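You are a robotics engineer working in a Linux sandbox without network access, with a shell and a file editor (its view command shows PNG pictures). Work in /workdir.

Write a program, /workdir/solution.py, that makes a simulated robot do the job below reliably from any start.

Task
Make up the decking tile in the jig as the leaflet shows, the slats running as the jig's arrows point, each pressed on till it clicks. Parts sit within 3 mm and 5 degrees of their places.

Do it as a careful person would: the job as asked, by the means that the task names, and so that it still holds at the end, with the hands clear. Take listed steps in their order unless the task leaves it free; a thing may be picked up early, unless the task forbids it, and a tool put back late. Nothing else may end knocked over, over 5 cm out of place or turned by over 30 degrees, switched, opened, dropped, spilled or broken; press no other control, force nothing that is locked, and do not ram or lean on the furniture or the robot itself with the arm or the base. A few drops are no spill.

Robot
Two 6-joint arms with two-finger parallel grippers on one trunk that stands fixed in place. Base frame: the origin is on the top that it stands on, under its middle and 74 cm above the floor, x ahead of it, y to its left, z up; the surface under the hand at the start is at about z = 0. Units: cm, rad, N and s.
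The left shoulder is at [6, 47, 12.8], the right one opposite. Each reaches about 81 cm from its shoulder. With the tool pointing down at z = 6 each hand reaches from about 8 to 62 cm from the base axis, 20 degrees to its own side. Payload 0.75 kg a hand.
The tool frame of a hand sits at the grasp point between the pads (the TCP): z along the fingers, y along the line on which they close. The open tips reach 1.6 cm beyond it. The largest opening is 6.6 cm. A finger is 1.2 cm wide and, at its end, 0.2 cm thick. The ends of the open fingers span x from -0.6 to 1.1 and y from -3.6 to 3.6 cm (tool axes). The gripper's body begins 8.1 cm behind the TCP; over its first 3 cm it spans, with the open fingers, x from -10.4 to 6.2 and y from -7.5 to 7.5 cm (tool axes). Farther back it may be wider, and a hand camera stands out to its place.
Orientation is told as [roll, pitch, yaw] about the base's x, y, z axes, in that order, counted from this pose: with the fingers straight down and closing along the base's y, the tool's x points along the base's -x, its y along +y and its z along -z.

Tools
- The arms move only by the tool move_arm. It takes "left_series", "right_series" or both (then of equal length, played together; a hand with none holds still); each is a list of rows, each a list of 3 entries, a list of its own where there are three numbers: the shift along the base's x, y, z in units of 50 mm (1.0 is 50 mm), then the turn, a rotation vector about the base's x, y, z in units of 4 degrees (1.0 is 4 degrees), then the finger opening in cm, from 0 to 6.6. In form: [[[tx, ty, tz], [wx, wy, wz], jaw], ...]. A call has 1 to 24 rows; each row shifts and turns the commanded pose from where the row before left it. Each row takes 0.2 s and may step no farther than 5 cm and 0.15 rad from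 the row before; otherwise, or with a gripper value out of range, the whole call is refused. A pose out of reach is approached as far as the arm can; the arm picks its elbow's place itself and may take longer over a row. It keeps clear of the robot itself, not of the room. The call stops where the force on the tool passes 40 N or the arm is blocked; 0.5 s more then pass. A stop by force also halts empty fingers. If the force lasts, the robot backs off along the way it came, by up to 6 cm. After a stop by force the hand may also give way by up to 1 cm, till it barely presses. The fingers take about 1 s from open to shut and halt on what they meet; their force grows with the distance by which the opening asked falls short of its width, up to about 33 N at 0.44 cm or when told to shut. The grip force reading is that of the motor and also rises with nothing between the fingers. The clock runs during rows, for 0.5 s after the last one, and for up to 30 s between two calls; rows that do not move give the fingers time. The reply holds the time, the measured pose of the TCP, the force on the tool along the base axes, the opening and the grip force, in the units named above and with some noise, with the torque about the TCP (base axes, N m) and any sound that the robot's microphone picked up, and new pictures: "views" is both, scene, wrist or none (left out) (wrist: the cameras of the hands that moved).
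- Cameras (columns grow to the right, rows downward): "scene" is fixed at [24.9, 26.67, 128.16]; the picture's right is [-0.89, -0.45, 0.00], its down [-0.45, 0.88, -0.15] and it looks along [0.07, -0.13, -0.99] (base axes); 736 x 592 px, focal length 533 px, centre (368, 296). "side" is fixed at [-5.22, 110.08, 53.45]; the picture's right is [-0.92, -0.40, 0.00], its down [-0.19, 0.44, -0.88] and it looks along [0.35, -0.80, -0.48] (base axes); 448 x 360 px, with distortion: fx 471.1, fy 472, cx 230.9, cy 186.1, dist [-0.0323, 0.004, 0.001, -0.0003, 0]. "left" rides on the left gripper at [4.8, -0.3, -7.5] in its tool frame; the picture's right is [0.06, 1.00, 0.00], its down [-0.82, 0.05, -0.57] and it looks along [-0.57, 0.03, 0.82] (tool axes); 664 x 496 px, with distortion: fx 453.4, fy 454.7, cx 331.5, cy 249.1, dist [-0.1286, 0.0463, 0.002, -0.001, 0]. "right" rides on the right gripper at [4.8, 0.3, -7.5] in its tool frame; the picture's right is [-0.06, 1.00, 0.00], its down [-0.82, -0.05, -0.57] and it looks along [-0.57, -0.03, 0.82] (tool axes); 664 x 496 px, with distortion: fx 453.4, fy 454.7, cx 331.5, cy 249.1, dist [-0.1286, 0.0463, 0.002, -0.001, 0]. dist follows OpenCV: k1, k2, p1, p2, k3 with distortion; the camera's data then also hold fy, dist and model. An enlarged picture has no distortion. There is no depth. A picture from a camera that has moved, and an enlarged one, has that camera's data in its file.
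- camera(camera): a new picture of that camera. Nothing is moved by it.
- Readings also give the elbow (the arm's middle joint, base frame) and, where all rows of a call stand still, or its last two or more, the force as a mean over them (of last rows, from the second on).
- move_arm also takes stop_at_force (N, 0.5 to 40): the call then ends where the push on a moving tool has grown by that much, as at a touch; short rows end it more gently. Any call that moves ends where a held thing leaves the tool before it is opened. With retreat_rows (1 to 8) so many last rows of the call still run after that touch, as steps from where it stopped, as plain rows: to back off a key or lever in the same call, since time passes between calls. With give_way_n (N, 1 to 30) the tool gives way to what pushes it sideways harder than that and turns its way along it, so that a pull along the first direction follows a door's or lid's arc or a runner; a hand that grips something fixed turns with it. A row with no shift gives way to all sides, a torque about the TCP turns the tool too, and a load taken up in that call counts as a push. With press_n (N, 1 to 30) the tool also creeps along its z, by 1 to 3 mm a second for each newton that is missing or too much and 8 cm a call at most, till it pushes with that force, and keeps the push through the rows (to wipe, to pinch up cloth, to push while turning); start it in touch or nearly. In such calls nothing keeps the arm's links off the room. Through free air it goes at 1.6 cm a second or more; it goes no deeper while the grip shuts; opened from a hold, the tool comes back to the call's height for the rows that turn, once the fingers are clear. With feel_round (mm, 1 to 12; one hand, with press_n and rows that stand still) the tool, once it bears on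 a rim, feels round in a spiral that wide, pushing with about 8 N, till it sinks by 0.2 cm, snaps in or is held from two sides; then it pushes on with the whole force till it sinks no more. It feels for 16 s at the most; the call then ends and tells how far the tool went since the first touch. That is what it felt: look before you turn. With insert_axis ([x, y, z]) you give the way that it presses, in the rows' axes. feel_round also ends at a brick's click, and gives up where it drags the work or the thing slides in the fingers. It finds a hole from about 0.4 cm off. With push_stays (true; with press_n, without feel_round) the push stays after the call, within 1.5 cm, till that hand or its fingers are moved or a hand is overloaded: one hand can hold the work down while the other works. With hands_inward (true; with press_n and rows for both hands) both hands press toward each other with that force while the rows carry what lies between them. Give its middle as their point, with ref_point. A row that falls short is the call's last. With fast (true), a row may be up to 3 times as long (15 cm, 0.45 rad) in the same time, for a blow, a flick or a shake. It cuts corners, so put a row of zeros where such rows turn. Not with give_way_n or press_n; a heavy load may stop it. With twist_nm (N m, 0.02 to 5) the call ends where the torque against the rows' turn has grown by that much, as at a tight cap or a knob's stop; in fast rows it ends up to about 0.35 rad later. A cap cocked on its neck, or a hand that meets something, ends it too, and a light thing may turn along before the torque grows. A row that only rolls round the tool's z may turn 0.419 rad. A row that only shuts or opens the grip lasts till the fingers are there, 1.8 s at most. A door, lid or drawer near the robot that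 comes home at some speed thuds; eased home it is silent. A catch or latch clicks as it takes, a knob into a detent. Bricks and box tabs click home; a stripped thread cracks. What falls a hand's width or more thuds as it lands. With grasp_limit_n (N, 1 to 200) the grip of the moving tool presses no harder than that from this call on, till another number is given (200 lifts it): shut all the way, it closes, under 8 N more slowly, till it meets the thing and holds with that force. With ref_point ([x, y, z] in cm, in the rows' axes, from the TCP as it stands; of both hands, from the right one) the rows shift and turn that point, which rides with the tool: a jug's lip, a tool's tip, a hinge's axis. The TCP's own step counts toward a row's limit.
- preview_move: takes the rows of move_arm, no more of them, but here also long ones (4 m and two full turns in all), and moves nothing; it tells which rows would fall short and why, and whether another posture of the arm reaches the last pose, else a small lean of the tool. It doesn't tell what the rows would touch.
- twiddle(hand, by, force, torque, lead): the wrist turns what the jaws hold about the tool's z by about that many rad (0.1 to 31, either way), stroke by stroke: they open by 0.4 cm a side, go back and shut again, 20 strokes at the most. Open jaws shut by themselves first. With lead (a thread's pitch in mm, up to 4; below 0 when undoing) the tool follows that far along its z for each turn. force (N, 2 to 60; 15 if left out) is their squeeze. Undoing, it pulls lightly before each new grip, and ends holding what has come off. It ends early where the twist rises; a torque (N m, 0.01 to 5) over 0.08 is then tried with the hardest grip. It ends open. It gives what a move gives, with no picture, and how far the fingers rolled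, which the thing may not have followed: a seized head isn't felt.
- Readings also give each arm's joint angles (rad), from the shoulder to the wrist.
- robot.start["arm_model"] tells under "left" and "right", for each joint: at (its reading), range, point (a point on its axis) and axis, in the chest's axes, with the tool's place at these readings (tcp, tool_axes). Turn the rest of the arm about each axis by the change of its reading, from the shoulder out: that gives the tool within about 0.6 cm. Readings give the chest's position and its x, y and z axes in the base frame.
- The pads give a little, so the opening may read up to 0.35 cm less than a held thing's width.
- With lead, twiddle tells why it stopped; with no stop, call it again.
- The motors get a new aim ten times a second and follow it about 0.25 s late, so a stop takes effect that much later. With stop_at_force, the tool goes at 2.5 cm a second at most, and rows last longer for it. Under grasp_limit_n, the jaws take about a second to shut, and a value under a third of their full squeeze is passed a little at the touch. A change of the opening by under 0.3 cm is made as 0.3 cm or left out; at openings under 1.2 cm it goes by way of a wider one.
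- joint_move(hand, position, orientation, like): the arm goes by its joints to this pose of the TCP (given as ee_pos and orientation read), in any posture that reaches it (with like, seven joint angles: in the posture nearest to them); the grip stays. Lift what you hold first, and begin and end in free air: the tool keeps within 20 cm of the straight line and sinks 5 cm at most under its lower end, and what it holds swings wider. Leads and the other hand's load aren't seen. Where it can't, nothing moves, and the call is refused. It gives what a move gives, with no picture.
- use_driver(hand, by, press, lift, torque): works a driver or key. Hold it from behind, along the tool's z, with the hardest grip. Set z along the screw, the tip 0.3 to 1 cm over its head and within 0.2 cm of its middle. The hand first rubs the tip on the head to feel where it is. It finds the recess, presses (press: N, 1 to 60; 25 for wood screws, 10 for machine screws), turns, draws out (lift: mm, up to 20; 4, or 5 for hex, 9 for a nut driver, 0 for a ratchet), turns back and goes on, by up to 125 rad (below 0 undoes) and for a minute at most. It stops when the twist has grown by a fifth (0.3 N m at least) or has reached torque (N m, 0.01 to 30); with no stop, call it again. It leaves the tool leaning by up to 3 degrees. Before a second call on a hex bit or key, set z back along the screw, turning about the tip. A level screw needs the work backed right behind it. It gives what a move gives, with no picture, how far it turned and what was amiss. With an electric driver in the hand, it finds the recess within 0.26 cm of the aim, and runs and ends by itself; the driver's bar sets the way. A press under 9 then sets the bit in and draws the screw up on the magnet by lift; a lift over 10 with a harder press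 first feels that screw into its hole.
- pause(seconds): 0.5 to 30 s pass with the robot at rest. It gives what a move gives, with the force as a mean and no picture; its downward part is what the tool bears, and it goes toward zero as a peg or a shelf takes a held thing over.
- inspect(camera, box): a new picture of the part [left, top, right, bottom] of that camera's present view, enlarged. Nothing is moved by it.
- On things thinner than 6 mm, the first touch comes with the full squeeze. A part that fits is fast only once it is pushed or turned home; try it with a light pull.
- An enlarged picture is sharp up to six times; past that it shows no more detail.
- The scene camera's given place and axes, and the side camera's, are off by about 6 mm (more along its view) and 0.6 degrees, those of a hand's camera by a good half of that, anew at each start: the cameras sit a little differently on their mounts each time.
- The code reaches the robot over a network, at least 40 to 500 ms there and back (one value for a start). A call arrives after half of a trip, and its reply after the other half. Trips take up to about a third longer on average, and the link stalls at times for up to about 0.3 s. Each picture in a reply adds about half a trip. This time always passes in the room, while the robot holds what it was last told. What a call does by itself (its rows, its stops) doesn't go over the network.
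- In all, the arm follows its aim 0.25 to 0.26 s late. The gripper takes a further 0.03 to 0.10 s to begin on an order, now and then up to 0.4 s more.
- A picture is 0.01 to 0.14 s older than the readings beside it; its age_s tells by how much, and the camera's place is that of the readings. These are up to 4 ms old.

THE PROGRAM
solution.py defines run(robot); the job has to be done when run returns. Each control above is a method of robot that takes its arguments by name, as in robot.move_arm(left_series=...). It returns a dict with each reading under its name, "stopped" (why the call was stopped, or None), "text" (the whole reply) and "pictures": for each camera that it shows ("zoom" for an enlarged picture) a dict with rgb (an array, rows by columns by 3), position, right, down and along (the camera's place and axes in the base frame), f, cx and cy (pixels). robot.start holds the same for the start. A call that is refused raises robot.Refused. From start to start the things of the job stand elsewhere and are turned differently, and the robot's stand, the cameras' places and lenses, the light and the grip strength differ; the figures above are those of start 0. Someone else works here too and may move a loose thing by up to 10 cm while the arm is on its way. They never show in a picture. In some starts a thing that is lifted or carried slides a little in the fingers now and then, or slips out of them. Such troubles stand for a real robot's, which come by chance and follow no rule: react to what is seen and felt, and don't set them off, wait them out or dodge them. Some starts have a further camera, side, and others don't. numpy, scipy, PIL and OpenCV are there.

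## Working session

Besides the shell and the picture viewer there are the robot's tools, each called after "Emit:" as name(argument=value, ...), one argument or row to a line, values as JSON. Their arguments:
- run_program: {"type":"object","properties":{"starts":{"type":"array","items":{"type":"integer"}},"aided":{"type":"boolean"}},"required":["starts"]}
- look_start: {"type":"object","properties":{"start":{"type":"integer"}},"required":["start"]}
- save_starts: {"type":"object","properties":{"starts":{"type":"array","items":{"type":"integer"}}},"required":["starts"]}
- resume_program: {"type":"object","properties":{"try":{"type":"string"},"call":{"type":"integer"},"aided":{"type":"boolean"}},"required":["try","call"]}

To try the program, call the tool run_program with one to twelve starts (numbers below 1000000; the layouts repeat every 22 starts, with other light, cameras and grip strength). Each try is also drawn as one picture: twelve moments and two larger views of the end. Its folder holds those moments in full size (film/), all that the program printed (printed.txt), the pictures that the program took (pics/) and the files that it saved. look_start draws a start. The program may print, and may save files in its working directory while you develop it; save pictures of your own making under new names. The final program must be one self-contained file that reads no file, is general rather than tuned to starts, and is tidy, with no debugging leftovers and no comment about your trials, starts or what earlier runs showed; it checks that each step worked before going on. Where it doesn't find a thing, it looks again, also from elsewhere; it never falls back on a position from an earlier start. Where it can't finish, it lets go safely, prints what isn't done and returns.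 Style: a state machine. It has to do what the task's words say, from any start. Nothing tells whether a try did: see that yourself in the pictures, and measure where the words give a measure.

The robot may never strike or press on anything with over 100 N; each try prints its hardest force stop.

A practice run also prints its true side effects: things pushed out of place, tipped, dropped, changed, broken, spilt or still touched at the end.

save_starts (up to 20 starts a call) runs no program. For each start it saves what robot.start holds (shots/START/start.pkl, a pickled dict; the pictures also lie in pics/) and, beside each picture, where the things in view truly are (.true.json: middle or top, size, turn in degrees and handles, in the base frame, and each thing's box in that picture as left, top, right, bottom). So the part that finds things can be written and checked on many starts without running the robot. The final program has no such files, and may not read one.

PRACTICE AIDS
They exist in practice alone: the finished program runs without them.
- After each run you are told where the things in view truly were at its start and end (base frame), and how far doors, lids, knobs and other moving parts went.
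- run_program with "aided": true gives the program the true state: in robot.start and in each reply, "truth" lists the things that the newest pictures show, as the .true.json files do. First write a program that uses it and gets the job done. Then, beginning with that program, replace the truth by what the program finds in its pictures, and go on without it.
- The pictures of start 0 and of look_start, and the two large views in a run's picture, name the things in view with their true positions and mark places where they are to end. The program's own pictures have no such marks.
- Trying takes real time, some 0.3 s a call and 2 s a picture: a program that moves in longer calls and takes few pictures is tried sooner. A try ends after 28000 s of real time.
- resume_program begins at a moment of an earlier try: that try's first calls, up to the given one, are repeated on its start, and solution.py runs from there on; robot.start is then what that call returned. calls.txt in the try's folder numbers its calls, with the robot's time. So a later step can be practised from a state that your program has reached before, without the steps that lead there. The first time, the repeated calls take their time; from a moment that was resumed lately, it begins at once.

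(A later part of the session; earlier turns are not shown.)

```bash
cd /workdir; wc -l src/*.py dev/*.py; cat src/80_job.py
```

```text
  134 src/10_geometry.py
  253 src/20_shapes.py
  270 src/30_vision.py
  213 src/50_arm.py
  165 src/60_planner.py
  166 src/70_world.py
  348 src/80_job.py
   92 dev/ex1.py
   29 dev/expl.py
   10 dev/gather.py
   60 dev/hooks.py
   32 dev/kin.py
   28 dev/lib.py
   11 dev/ov.py
   76 dev/vis.py
 1887 total

# ---------------------------------------------------------------- the job

State = enum.Enum('State', 'FIND_JIG CALIBRATE SURVEY SEARCH PLAN APPROACH GRIP CARRY SET_DOWN SEAT CHECK PRESS '
                           'DRAG FINISH DONE')
PICTURE = dict(rest=2, views='wrist')  # ends a move with a picture taken at rest
STILL = (np.zeros(3), np.zeros(3))


def backed_off(tool, height):
    """The tool drawn back along its fingers till they are that much higher."""
    return tool @ frame(origin=(0, 0, height / tool[2, 2]))


class Job:
    """A state machine: each state is a method that does one step, checks it and returns the next state."""

    MOST_MOVES = 80

    def __init__(self, robot):
        self.robot, self.world = robot, World(robot)
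        self.moves, self.searches, self.trouble = 0, 0, ''
        self.arm = self.part = self.place = self.planner = None
        self.turn = self.number = self.spot = None
        self.clicked = False

    def step(self, state):
        return getattr(self, state.name.lower())()

    # ---- what the states share

    def move(self, arm, target, margin=1.5, **options):
        """Take the tool to the target over what is in the way."""
        hull = [BODY_HULL, finger_hull(max(arm.jaw, arm.opening))]
        hull += [apply(part.state, part.kind.underside) for part in self.world.having('held') if part.holder is arm]
        stations = self.world.terrain(margin).route(arm, target, np.vstack(hull))
        return stations is not None and arm.travel(stations, **options)

    def park(self):
        """Take both hands to the sides, out of the scene camera's view."""
        for arm in self.world.arms:
            waist = np.sign(arm.chain.shoulder[1]) * np.radians(70)
            home = hand_pose((*(arm.chain.shoulder + 21 * rot_z(waist)[:, 0])[:2], 22), waist)
            for _ in range(3):
                if apart(arm.tool(), home) < 5 or self.move(arm, home):
                    break
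                arm.line(backed_off(arm.tool(), 5))

    def give_up(self, trouble):
        self.trouble = trouble
        return State.FINISH

    def blame_grip(self):
        self.part.surcharge[self.world.arms.index(self.arm), self.number] += 0.8
        self.part.surcharge += 0.2

    def blame_place(self):
        self.place.surcharge[self.world.arms.index(self.arm)] += 0.4

    def holding(self):
        return abs(self.arm.opening - self.part.kind.width + 0.1) < 0.5

    def dropped(self):
        self.part.lose()
        self.arm.line(raised(self.arm.tool(), 2))
        self.searches = 0
        return State.SURVEY

    def look_at_held(self, view):
        """Check how the part sits in the fingers. A small difference is left to the earlier measure."""
        world, part = self.world, self.part
        saved, before = world.belief.save(), part.state
        along = part.state[:3, :3].T @ (1, 0, 0)
        closing = part.state[:3, :3].T @ (0, 1, 0)
        world.belief.loosen(part.index, np.block([[0.5 * (np.eye(3) - np.outer(closing, closing)), np.zeros((3, 3))],
                                                  [np.zeros((3, 3)), 0.01 * np.outer(closing, closing)]])
                            + spread(0.03, 0.03, 0.015, 0.015))
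        seen = world.fit(view, self.arm, [part], 0.5)
        slide = np.abs(difference(before, part.state))
        if not seen or (slide[:3].max() < 0.2 and slide[3:].max() < 0.03):
            world.belief.restore(saved)
            world.belief.loosen(part.index, spread(0.02, 0.02, 0.004, 0.003))
            world.fit(view, self.arm, [part], 0.5, seek=False)
        return seen

    def look_at_work(self, view):
        world = self.world
        return world.fit(view, self.arm, [world.jig] + world.having('seated'), 0.4)

    def goal(self):
        return self.spot if self.place is None else self.place.pose @ self.turn

    def let_go(self, opening, height):
        """Open the fingers and draw them back; the part is taken to lie where it was held."""
        pose = self.part.pose
        self.arm.grip(opening)
        self.part.lies(pose, False)
        self.arm.line(backed_off(self.arm.tool(), height), **PICTURE)

    # ---- the states

    def find_jig(self):
        world = self.world
        for _ in range(3):
            self.park()
            view = world.scene()
            world.find_leaflet(view)
            if world.find_fixture(view, world.camera, world.jig, JIG_FLOOR, TABLE):
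                arrows = world.read_arrows(view, world.camera)
                if arrows:
                    world.lay_out(arrows)
                    return State.CALIBRATE
        return self.give_up('the jig and its arrows were not found')

    def calibrate(self):
        """Look at the jig from several sides, to learn where the hands and the cameras truly are."""
        world = self.world
        world.jig.put(world.jig.pose, spread(1.4, 0.04, 0.002, 0.015))
        fingers = Body(world.belief, None, np.eye(4), FIXED)
        for arm in world.arms:
            tools = world.terrain(3.5).viewpoints(arm, world.jig.pose[:3, 3], (22, 30))
            taken, good, fingers_seen = [], 0, False
            while tools and good < 5 and len(taken) < 9:
                joints = arm.chain.joints(np.array(tools)) * (2, 2, 2, 1, 1, 0.5)
                novelty = [min((np.linalg.norm(q - other) for other in taken), default=0) for q in joints]
                taken.append(joints[np.argmax(novelty)])
                if not self.move(arm, tools.pop(np.argmax(novelty)), 3.5, **PICTURE):
                    continue
                view = arm.view()
                if not fingers_seen:
                    masks, view.masks = view.masks, view.masks[:0]
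                    fingers.shape, fingers.holder = finger_shape(arm.opening), arm
                    fingers_seen = world.fit(view, arm, [fingers], 0.6)
                    view.masks = masks
                good += world.fit(view, arm, [world.jig], 0.6) > 0
            self.park()
            if good < 2:
                return self.give_up(f'the {arm.side} hand camera does not make out the jig')
        world.jig.put(world.jig.pose, FIXED)
        world.camera.put(world.camera.pose, spread(0.6, 1.0, 0.011, 0.011))
        world.fit(world.scene(), world.camera, [world.jig], 0.5)
        world.camera.put(world.camera.pose, FIXED)
        return State.SURVEY

    def survey(self):
        world = self.world
        if not world.places:
            return State.FINISH
        self.park()
        view = world.scene()
        world.find_leaflet(view)
        world.confirm(view)
        if world.having('lost'):
            world.discover(view, world.camera, TABLE)
        return State.SEARCH if world.having('lost') and not self.searches else State.PLAN

    def search(self):
        """Look for lost parts with the hands' cameras, first where they were last."""
        world = self.world
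        self.searches += 1
        points = [np.array([x, y, 0.0]) for x in (8, 35, 60) for y in (-56, -28, 0, 28, 56)]
        points.sort(key=lambda point: np.linalg.norm(point - world.having('lost')[0].pose[:3, 3]))
        for point in [world.having('lost')[0].pose[:3, 3]] + points:
            arm = min(world.arms, key=lambda arm: np.linalg.norm(arm.chain.shoulder - point))
            if arm is not self.arm:
                self.park()
            self.arm, arm.jaw = arm, FULL_OPEN
            tools = world.terrain().viewpoints(arm, point, (34, 40))
            if tools and self.move(arm, tools[0], **PICTURE):
                x, y, _ = point
                world.discover(arm.view(), arm, (x - 20, x + 20, y - 20, y + 20), 0.25)
            if not world.having('lost'):
                break
        self.park()
        return State.PLAN

    def plan(self):
        world = self.world
        self.moves += 1
        if self.moves > self.MOST_MOVES:
            return self.give_up('too many attempts failed')
        kind = min((place.kind for place in world.places), key=KINDS.index)
        self.places = [place for place in world.places if place.kind is kind]
        self.planner = Planner(world.terrain(), world.arms, kind, [place.pose for place in self.places],
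                               [place.surcharge for place in self.places])
        options = []
        for part in world.having('loose'):
            if part.kind is kind:
                cost, *how = self.planner.pick(part.pose, part.surcharge, not part.perched)
                options.append((cost - 10 * part.perched, part, *how))
        if not options:
            return State.SEARCH if self.searches < 2 else self.give_up(f'a {kind.name} was not found')
        cost, self.part, arm, self.turn, self.number = min(options, key=lambda option: option[0])
        if not np.isfinite(cost):
            return State.DRAG
        if arm is not self.arm:
            self.park()
        self.arm = arm
        return State.APPROACH

    def approach(self):
        """Bring the open hand over the part and look at it."""
        arm, part = self.arm, self.part
        expected = part.pose
        tool = expected @ self.turn @ part.kind.grips[self.number]
        arm.jaw = part.kind.opening
        if not self.move(arm, backed_off(tool, (4.5 if part.perched else 2.8) / -tool[2, 2]), **PICTURE):
            self.blame_grip()
            return State.SURVEY
        part.put(expected, PERCHED if part.perched else FLAT)
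        seen = self.world.fit(arm.view(), arm, [part], 0.6)
        if not seen or any(other.coincides(part.pose, 1.5) and abs(other.pose[2, 3] - part.pose[2, 3]) < 0.9
                           for other in self.world.having('seated', 'clicked') if other.kind is part.kind):
            self.blame_grip()
            part.lose()
            self.searches = 0
            return State.SURVEY
        return State.GRIP

    def grip(self):
        arm, part, kind = self.arm, self.part, self.part.kind
        tool = part.pose @ self.turn @ kind.grips[self.number]
        arm.line(backed_off(tool, 2.2))
        down = arm.line(backed_off(tool, 0.15), step=0.7, touching=True)
        if down and arm.tool()[2, 3] - tool[2, 3] < 0.6:
            arm.settle(tool, np.eye(4), (0.3, 0.15, 0.07, 0.025, 0.025, 0.03), 3)
            arm.grip(0, grasp_limit_n=kind.squeeze, views='wrist')
        if not down or arm.jaw or not self.holding():
            self.blame_grip()
            self.let_go(kind.opening, 3)
            part.lose()
            return State.SURVEY
        self.world.belief.loosen(part.index, spread(0.1, 0.02, 0.005, 0.03))
        self.world.fit(arm.view(), arm, [part], 0.5)
        part.status = 'held'
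        part.put(inverse(arm.tool()) @ part.pose, spread(0.06, 0.04, 0.015, 0.008), arm)
        arm.line(raised(arm.tool(), Planner.LIFT), step=1.4)
        return State.CARRY

    def carry(self):
        arm, part = self.arm, self.part
        grip = inverse(part.state)
        for number, pose in self.planner.deliver(arm, grip, part.pose, part.kind.awkward[self.number]):
            if not self.holding():
                return self.dropped()
            if self.move(arm, raised(pose, part.kind.hover) @ grip, **PICTURE) and self.holding():
                self.place, self.spot = None if number is None else self.places[number], pose
                if number is None:
                    return State.SET_DOWN
                self.turn = inverse(self.planner.goals[number]) @ pose
                return State.SEAT
        self.blame_grip()
        self.place, self.spot = None, level(*part.pose[:2, 3], 0, heading(part.pose))
        return State.SET_DOWN

    def set_down(self):
        arm, part = self.arm, self.part
        self.look_at_held(arm.view())
        arm.line(raised(self.spot, 0.1) @ inverse(part.state), step=0.7, touching=True, rest=1)
        if not self.holding():
            return self.dropped()
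        arm.grip(part.kind.opening)
        part.lies(level(*part.pose[:2, 3], 0, heading(part.pose)), False)
        arm.line(backed_off(arm.tool(), 3))
        return State.SURVEY

    def seat(self):
        """Line the part up over its place by the hand's camera, lower it and let go."""
        arm, part, kind = self.arm, self.part, self.part.kind
        for body in self.world.having('seated'):
            self.world.belief.loosen(body.index, spread(0.02, 0, 0, 0.002))
        for height in (kind.hover, kind.ready):
            if height < kind.hover:
                arm.line(raised(self.goal(), height) @ inverse(part.state), step=0.7, touching=True, **PICTURE)
            if not self.holding():
                return self.dropped()
            view = arm.view()
            self.look_at_held(view)
            self.look_at_work(view)
            slack = 2.5 if height == kind.hover else 1
            arm.settle(raised(self.goal(), height), part.state, slack * np.array((0.07, 0.07, 0.12, 0.02, 0.015, 0.01)))
        arm.line(raised(self.goal(), kind.drop) @ inverse(part.state), step=0.4, touching=True, rest=1)
        self.clicked = 'snap' in arm.sounds
        self.let_go(kind.release, 3.2)
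        return State.CHECK

    def check(self):
        """See whether the part lies in its place; if not, it is taken up again."""
        arm, part, world = self.arm, self.part, self.world
        view = arm.view()
        self.look_at_work(view)
        goal = self.goal()
        if not world.refit(view, arm, part, raised(goal, 0.15), spread(0.25, 0.35, 0.05, 0.035), 0.5):
            self.blame_place()
            part.lose()
            self.searches = 0
            return State.SURVEY
        miss = apply(inverse(goal) @ part.pose, part.kind.underside) - part.kind.underside
        if np.abs(miss[:, :2]).max() > 0.4 or miss[:, 2].max() > 0.55:
            self.blame_place()
            part.perched = True
            return State.PLAN
        if self.place.base is not world.jig:
            return State.PRESS
        world.fill(self.place, part)
        return State.SURVEY

    def press(self):
        """Press on the middle of the slat, with the fingertips, till it clicks."""
        arm, world = self.arm, self.world
        top = apply(self.place.pose, (0, 0, SLAT[2] + 0.9))
        angles = list(itertools.product(np.arange(16) * np.pi / 8, np.radians((20, 10, 0, -10, -20, -30, -40))))
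        tools = np.array([hand_pose(top + (0, 0, TIP_HALF * abs(np.sin(pitch))), yaw, pitch) for yaw, pitch in angles])
        cost = (world.terrain().strain(arm, tools, 4) + 2 * np.square(angles)[:, 1]
                + 0.05 * np.abs(arm.chain.joints(tools) - arm.q).sum(1))
        tool = tools[cost.argmin()]
        arm.jaw = 1.5
        for force in (25, 30, 30):
            if self.clicked or not self.move(arm, tool):
                break
            arm.send([STILL] * 10, press_n=force, insert_axis=[0, 0, -1])
            self.clicked = 'snap' in arm.sounds
            arm.line(raised(tool, 4), step=1.3)
        if not self.clicked:
            self.blame_place()
            self.part.perched = True
            return State.PLAN
        world.fill(self.place, self.part)
        return State.SURVEY

    def drag(self):
        return self.give_up(f'a {self.part.kind.name} is out of reach')

    def finish(self):
        self.park()
        missing = collections.Counter(part.kind.name for part in self.world.having('lost', 'loose', 'held'))
        if missing:
            print(f'Not done, since {self.trouble}. Still to be fitted:',
                  ', '.join(f'{count} x {name}' for name, count in missing.items()))
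        else:
            print('The tile is made up, and every slat has clicked.')
        return State.DONE


def run(robot):
    job, state = Job(robot), State.FIND_JIG
    while state is not State.DONE:
        state = job.step(state)
```

```bash
cd /workdir; cat runs/016_start2/log.txt | cut -c1-220 | head -300
```

```text
FIND_JIG #0 t=0
    #2  left hand out of reach, approached as far as the arm can: row 22 (row 22: the arm would meet the robot's body; short by 0.4 cm and 0.017 rad)
    #5  right hand out of reach, approached as far as the arm can: row 23 (row 23: the arm would meet the robot's body; short by 1.3 cm and 0.035 rad)
    #6  right hand out of reach, approached as far as the arm can: row 2 (row 2: the arm would meet the robot's body; short by 0.3 cm and 0.0 rad)
CALIBRATE #7 t=11
    #10  left hand out of reach, approached as far as the arm can: row 20 (row 20: the arm would meet the robot's body; short by 2.1 cm and 0.017 rad)
    ov1 #13  fing  0.00 [4.6 0 1.8 0 0.6 0.1]
    ov2 #13  jig  0.91 [10.2 2.4 -1.7 0.3 -1.5 1.8]
    ov3 #14  fing  0.00 [4.6 0 1.4 0 0.6 0.1]
    ov4 #14  jig  0.88 [-3.7 6 -5.7 1 1 -0.5]
    ov5 #15  fing  0.00 [1.6 0.1 0.6 0 0.2 0.1]
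    ov6 #15  jig  0.97 [-0.8 1.5 -0.3 0.1 0.1 0.1]
    ov7 #16  fing  0.00 [0.8 -0.2 -0.5 0 0.1 0.1]
    ov8 #16  jig  0.85 [-0.7 0.2 -0.1 0.1 0.2 0.1]
    ov9 #17  fing  0.00 [0.5 -0.2 -0.5 0 0 0.1]
    ov10 #17  jig  0.91 [-0.4 -0.1 -0.3 -0.1 0 0.1]
    #20  left hand out of reach, approached as far as the arm can: row 22 (row 22: the arm would meet the robot's body; short by 0.6 cm and 0.017 rad)
    #24  right hand out of reach, approached as far as the arm can: row 20 (row 20: the arm would meet the robot's body; short by 2.1 cm and 0.017 rad)
    ov11 #26  fing  0.00 [3 3.4 -5.6 0.1 0.3 -0.3]
    ov12 #26  jig  0.86 [2.7 -6.4 5.2 -0.8 1.1 0]
    ov13 #27  fing  0.00 [2.2 3.9 -4.4 0.1 0.3 -0.4]
    ov14 #27  jig  0.91 [-3.6 1.4 -0.7 -0.3 0.1 0.1]
    ov15 #29  fing  0.00 [0.3 1.1 -2.7 0.1 0.1 -0.3]
    ov16 #29  jig  0.99 [1.9 0.7 -0.6 -0.2 0.2 0.1]
    ov17 #31  fing  0.00 [0.5 -0.2 -2.2 0 0 -0.2]
    ov18 #31  jig  0.89 [0 0.3 -0.3 -0.1 0 0]
    ov19 #32  fing  0.00 [0.6 -0.2 -1.6 0 0 -0.2]
    ov20 #32  jig  0.90 [0 0.3 0.1 0.1 0 -0.1]
    #34  right hand out of reach, approached as far as the arm can: row 22 (row 22: the arm would meet the robot's body; short by 1.0 cm and 0.052 rad)
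    #35  right hand out of reach, approached as far as the arm can: row 3 (row 3: the arm would meet the robot's body; short by 0.5 cm and 0.0 rad)
  jig [37.85  0.03  1.41  0.37  0.04] 
  left[16.3 -4.7 5.2 -29.4 -10 41.2 0 0.1 2.1 0 0 0][-0.1 3.6 0.4 -0.7 -0.1 0] 
  right[4.5 0.2 0.6 -2 -27.3 -12.9 0 1.3 0 0 -4 0][-3.7 -0.1 4.7 0 0.2 0.2]
SURVEY #36 t=86
    ov21 #37 scene mat1  0.64 [5.1 1.1 0 0 0 -1.4]
    ov22 #37 scene pale8  0.48 [0.6 -0.6 0 0 0 1.1]
    ov23 #37 scene mat4  0.60 [-0.9 -1.1 0 0 0 0.3]
PLAN #37 t=89
  == joiner0 [55 30 0 55.1 0] left pitch 10 off [0 0 0.2] 
APPROACH #37 t=90
    ov24 #39  joiner0  1.00 [-2.3 0.2 1.2 0 0.1 5.2]
GRIP #39 t=96
    settle 0.8 in 3 [1.3 0.2 0.3 0.2 -1.1 -0.1]
    grip 0 -> 4.93
    ov25 #45  joiner0  0.99 [0 2.5 0.2 0 -0.2 0.2]
    in hand [1 0.2 -0.1 -0.4 1.1 -0.1]
CARRY #46 t=103
    to [37.8 0 0.9 90.4 0]
SEAT #47 t=107
    ov26 #47  joiner0  0.99 [0 0 0 0.1 -0.1 0]
    ov27 #47  joiner0 tight 0.99 [0 0 0 0.1 -0.1 0]
    ov28 #47  jig  0.00 [0.3 -0.8 -0.1 0 -0.1 0]
    settle 1.0 in 1 [0.7 -1.7 1 0.2 -0.4 0]
    ov29 #49  joiner0  1.00 [0 0 0 -0.1 0 0]
    ov30 #49  joiner0 tight 1.00 [0 0 0 0 0 0]
    ov31 #49  jig  0.99 [0.1 -0.7 -0.1 -0.2 0 0]
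    settle 0.5 in 2 [0 0 0 0.1 0.4 -0.1]
    release at [-0.6 -2.4 11.2 -0.4 0.6 0.3] F [-5.3, 7.6, 0.6] held 4.93
    grip 5.7 -> 5.75
CHECK #54 t=117
    ov32 #54  jig  0.92 [0.1 0.3 0.1 0.1 -0.1 0]
    ov33 #54  joiner0  1.00 [0.3 -0.7 -0.2 -0.3 -0.1 -0.1]
    lies [0 0 0 0 0 -90]
SURVEY #54 t=117
    #57  left hand out of reach, approached as far as the arm can: row 22 (row 22: the arm would meet the robot's body; short by 0.6 cm and 0.0 rad)
    #58  left hand out of reach, approached as far as the arm can: row 1 (row 1: the arm would meet the robot's body; short by 0.7 cm and 0.017 rad)
PLAN #59 t=126
  == mat1 [46.2 45.2 0 13.5 0] left pitch 0 off [0 0 0.3] 
APPROACH #59 t=126
    ov34 #61  mat1  0.89 [-0.9 -2.8 1 0 -0.2 0.1]
GRIP #61 t=132
    settle 0.6 in 3 [1.4 -0.9 -0.3 -0.3 0.4 0.1]
    grip 0 -> 1.29
    ov35 #67  mat1  0.88 [0.4 0.2 0.1 0 -0.1 0]
    in hand [-0.3 2 -1.1 0.4 -0.6 0.1]
CARRY #68 t=140
    to [31.6 6.2 1.4 90.4 0]
SEAT #71 t=154
    ov36 #71  mat1  0.96 [0.1 -0.1 -0.1 0.1 0.3 -0.1]
    ov37 #71  mat1 tight 0.96 [0.1 0 -0.1 0.1 0.3 -0.1]
    ov38 #71  jig  1.00 [0.5 -0.5 -0.2 0 -0.1 0]
    settle 0.5 in 0 [-0.2 0.8 -0.2 0.1 0.3 -0.2]
    ov39 #72  mat1  0.85 [0 0.3 0 -0.2 0 0]
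    ov40 #72  mat1 tight 0.85 [0 0.1 0 -0.1 0 0]
    ov41 #72  jig  0.50 [0.1 -0.2 -0.3 0 0 0]
    settle 0.4 in 3 [-0.2 -0.1 -0.4 -0.1 0.3 0.1]
    release at [0.2 0.4 0.6 0 0.4 -0.1] F [-1.0, -0.1, 6.3] held 1.29
    grip 2.6 -> 2.62
CHECK #78 t=164
    ov42 #78  jig  0.94 [0.2 0.1 0 0.1 0 0]
    ov43 #78  mat1  0.97 [0.3 0.1 -0.8 0.1 -0.3 -0.2]
    lies [0 0 0 0 0 0]
SURVEY #78 t=164
    #81  left hand out of reach, approached as far as the arm can: row 22 (row 22: the arm would meet the robot's body; short by 0.6 cm and 0.052 rad)
PLAN #83 t=173
  == mat2 [25.1 44.2 0 142 0] left pitch 10 off [0 0 0.4] 
APPROACH #83 t=174
    ov44 #85  mat2  0.71 [-1.8 2.2 0.1 0 -0.2 0]
GRIP #85 t=181
    settle 1.0 in 0 [-0.3 0.6 -0.7 0.2 -0.1 0]
    grip 0 -> 1.29
    ov45 #88  mat2  0.83 [0.6 0 -0.1 -0.2 -0.1 0]
    in hand [-0.2 -0.5 0.5 -0.1 0.1 0.1]
CARRY #89 t=186
    to [44.1 6.3 1.4 0.4 0]
SEAT #91 t=195
    ov46 #91  mat2  0.94 [0 0 -0.1 0 -0.3 -0.1]
    ov47 #91  mat2 tight 0.94 [0 0 -0.1 0 -0.3 -0.1]
    ov48 #91  jig  0.93 [-0.4 -0.3 0.3 0 0.1 0]
    settle 0.7 in 1 [-0.5 0.3 -2.1 0 -1 0.2]
    ov49 #93  mat2  0.89 [0 0.1 0 -0.2 0 0]
    ov50 #93  mat2 tight 0.89 [0 0 0 -0.1 0 0]
    ov51 #93  jig  0.00 [0 0.1 0 0 0 0]
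    settle 0.7 in 2 [0.5 0.4 -0.1 0.7 -0.2 -0.4]
    release at [-0.2 -1.6 0.3 -0.1 -0.1 -0.2] F [2.1, -1.7, 6.5] held 1.29
    grip 2.6 -> 2.58
CHECK #98 t=206
    ov52 #98  jig  0.96 [-0.1 0.3 -0.5 0.1 0.2 0]
    ov53 #98  mat2  0.91 [-0.1 -2.1 -0.4 0 -0.5 -0.2]
    lies [0 0 0 0 0 0]
SURVEY #98 t=206
    #101  left hand out of reach, approached as far as the arm can: row 22 (row 22: the arm would meet the robot's body; short by 0.6 cm and 0.0 rad)
    #102  left hand out of reach, approached as far as the arm can: row 2 (row 2: the arm would meet the robot's body; short by 0.6 cm and 0.0 rad)
PLAN #103 t=221
  == mat3 [20.8 21.4 0 118.1 0] left pitch 10 off [0 0 0.4] 
APPROACH #103 t=222
    ov54 #105  mat3  0.85 [-0.6 -0.2 0.1 -0.1 -0.1 0.6]
GRIP #105 t=232
    settle 1.0 in 1 [0.1 1.5 -0.5 0.6 0 -0.4]
    grip 0 -> 1.33
    ov55 #109  mat3  0.90 [-1.5 0 0.2 0 0.1 0.3]
    in hand [-0.3 0.1 -0.3 0.1 0.6 -0.3]
CARRY #110 t=242
    to [31.6 -6.3 1.4 0.4 0]
SEAT #113 t=266
    ov56 #113  mat3  0.92 [0.2 -0.1 -0.1 0.2 -0.2 0]
    ov57 #113  mat3 tight 0.92 [0.2 -0.1 -0.1 0.1 -0.2 0]
    ov58 #113  jig  0.90 [0.4 0.2 0 -0.1 0 0.1]
    settle 0.9 in 1 [-1.1 1.1 -2.6 -0.3 -0.6 0.1]
    ov59 #115  mat3  0.87 [0 -0.1 0 0 -0.1 0]
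    ov60 #115  mat3 tight 0.87 [0 0 0 0 -0.1 0]
    ov61 #115  jig  0.91 [0 -0.1 0 0 0 0]
    settle 0.8 in 5 [0.1 -0.2 -1 -0.1 -0.1 0.1]
    release at [0.2 -0.3 2.6 -0.1 -0.2 -0.3] F [0.2, -0.3, 2.5] held 1.29
    grip 2.6 -> 2.58
CHECK #123 t=291
    ov62 #123  jig  0.93 [0 0.4 0 0 -0.1 0]
    ov63 #123  mat3  0.97 [0.3 -0.2 -1.1 0.2 -0.2 0]
    lies [0 0 0 0 0 0]
SURVEY #123 t=292
    #126  left hand out of reach, approached as far as the arm can: row 22 (row 22: the arm would meet the robot's body; short by 0.8 cm and 0.0 rad)
PLAN #128 t=312
  == mat4 [41.6 22.4 0 80.3 0] left pitch 0 off [0 0 0.3] 
APPROACH #128 t=313
    ov64 #130  mat4  0.86 [-0.6 0.2 0.2 0 -0.1 -0.5]
GRIP #130 t=320
    settle 0.3 in 2 [-0.3 -0.1 -0.1 -0.4 0.2 -0.1]
    grip 0 -> 1.29
    ov65 #135  mat4  0.78 [-0.1 0 0.1 -0.1 0 0]
    in hand [-0.2 -0.6 0.8 0 -0.5 -0.1]
CARRY #136 t=325
    #137  left hand out of reach, approached as far as the arm can: row 17 (row 17: the arm would meet the robot's body; short by 2.1 cm and 0.017 rad)
    #138  left hand out of reach, approached as far as the arm can: row 2 (row 2: the arm would meet the robot's body; short by 0.7 cm and 0.087 rad)
    #139  left hand out of reach, approached as far as the arm can: row 2 (row 2: the arm would meet the robot's body; short by 1.5 cm and 0.035 rad)
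    #140  left hand out of reach, approached as far as the arm can: row 2 (row 2: the arm would meet the robot's body; short by 1.5 cm and 0.017 rad)
    #141  left hand out of reach, approached as far as the arm can: row 2 (row 2: the arm would meet the robot's body; short by 1.7 cm and 0.017 rad)
    #142  left hand out of reach, approached as far as the arm can: row 2 (row 2: the arm would meet the robot's body; short by 1.3 cm and 0.052 rad)
    #143  left hand out of reach, approached as far as the arm can: row 2 (row 2: the arm would meet the robot's body; short by 1.3 cm and 0.105 rad)
    #144  left hand out of reach, approached as far as the arm can: row 1 (row 1: the arm would meet the robot's body; short by 0.6 cm and 0.017 rad)
    #145  left hand out of reach, approached as far as the arm can: row 1 (row 1: the arm would meet the robot's body; short by 0.9 cm and 0.017 rad)
    #146  left hand out of reach, approached as far as the arm can: row 2 (row 2: the arm would meet the robot's body; short by 1.5 cm and 0.087 rad)
    #147  left hand out of reach, approached as far as the arm can: row 1 (row 1: the arm would meet the robot's body; short by 0.4 cm and 0.017 rad)
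    #148  left hand out of reach, approached as far as the arm can: row 1 (row 1: the arm would meet the robot's body; short by 0.4 cm and 0.017 rad)
    to [17.2 3.4 0 84.9 0]
SET_DOWN #148 t=349
    ov66 #148  mat4  0.99 [0.1 0 -0.1 0.2 0.3 0]
    ov67 #148  mat4 tight 0.99 [0.1 0 -0.1 0.2 0.2 0]
    release at [-6.9 -2 22.9 -0.9 3.1 0.1] F [-1.2, 5.6, 0.8] held 1.29
    grip 3.8 -> 3.81
SURVEY #151 t=354
    #154  left hand out of reach, approached as far as the arm can: row 23 (row 23: the arm would meet the robot's body; short by 1.2 cm and 0.087 rad)
    #155  left hand out of reach, approached as far as the arm can: row 1 (row 1: the arm would meet the robot's body; short by 1.4 cm and 0.017 rad)
PLAN #156 t=362
  == mat4 [17.2 2.8 0 85 0] right pitch 10 off [0 0 0.4] 
APPROACH #156 t=363
    #159  right hand out of reach, approached as far as the arm can: row 20 (row 20: the arm would meet the robot's body; short by 1.9 cm and 0.052 rad)
  !! APPROACH -> SURVEY
SURVEY #159 t=371
    #162  right hand out of reach, approached as far as the arm can: row 23 (row 23: the arm would meet the robot's body; short by 0.9 cm and 0.052 rad)
PLAN #164 t=380
  == mat4 [17.2 2.8 0 85.2 0] right pitch -10 off [0 0 0.4] 
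APPROACH #164 t=381
    ov68 #167  mat4  0.74 [-0.2 -4.6 4.3 -0.6 0 0.5]
GRIP #167 t=389
    settle 0.5 in 2 [-0.5 0.7 0.1 -0.3 0.6 -0.2]
    grip 0 -> 1.29
    ov69 #172  mat4  0.57 [0.7 -0.3 0.3 -0.8 0 0.1]
    in hand [0.2 -0.3 -1.4 0.1 0 -0.1]
CARRY #173 t=395
    to [44.1 -6.2 1.4 -89.6 0]
SEAT #175 t=403
    ov70 #175  mat4  0.93 [0.1 2.6 -2.7 -2.5 0.1 0.2]
    ov71 #175  jig  1.00 [-1.7 0.1 -1.5 0 0.2 0.1]
    settle 0.5 in 2 [0.7 0.8 1.4 -1.4 -0.6 -0.2]
    ov72 #178  mat4  0.75 [0 0.3 0 -0.2 0 0]
    ov73 #178  mat4 tight 0.76 [0 0.1 0 -0.1 0 0]
    ov74 #178  jig  0.75 [-0.3 0.1 0 0 0 0]
    settle 1.0 in 0 [0.1 -0.7 -1.1 -0.2 -0.1 0.2]
    release at [-1.5 1.1 9 0.7 0.8 -0.1] F [1.4, 2.1, 8.0] held 1.33
    grip 2.6 -> 2.62
CHECK #181 t=414
    ov75 #181  jig  0.87 [0.2 -0.3 -0.5 0 0 0]
    ov76 #181  mat4  0.88 [-3 0.8 6.4 0.1 7.1 0.2]
    lies [-3 0.8 7.8 0.1 7.1 0.2]
  !! CHECK -> PLAN
```

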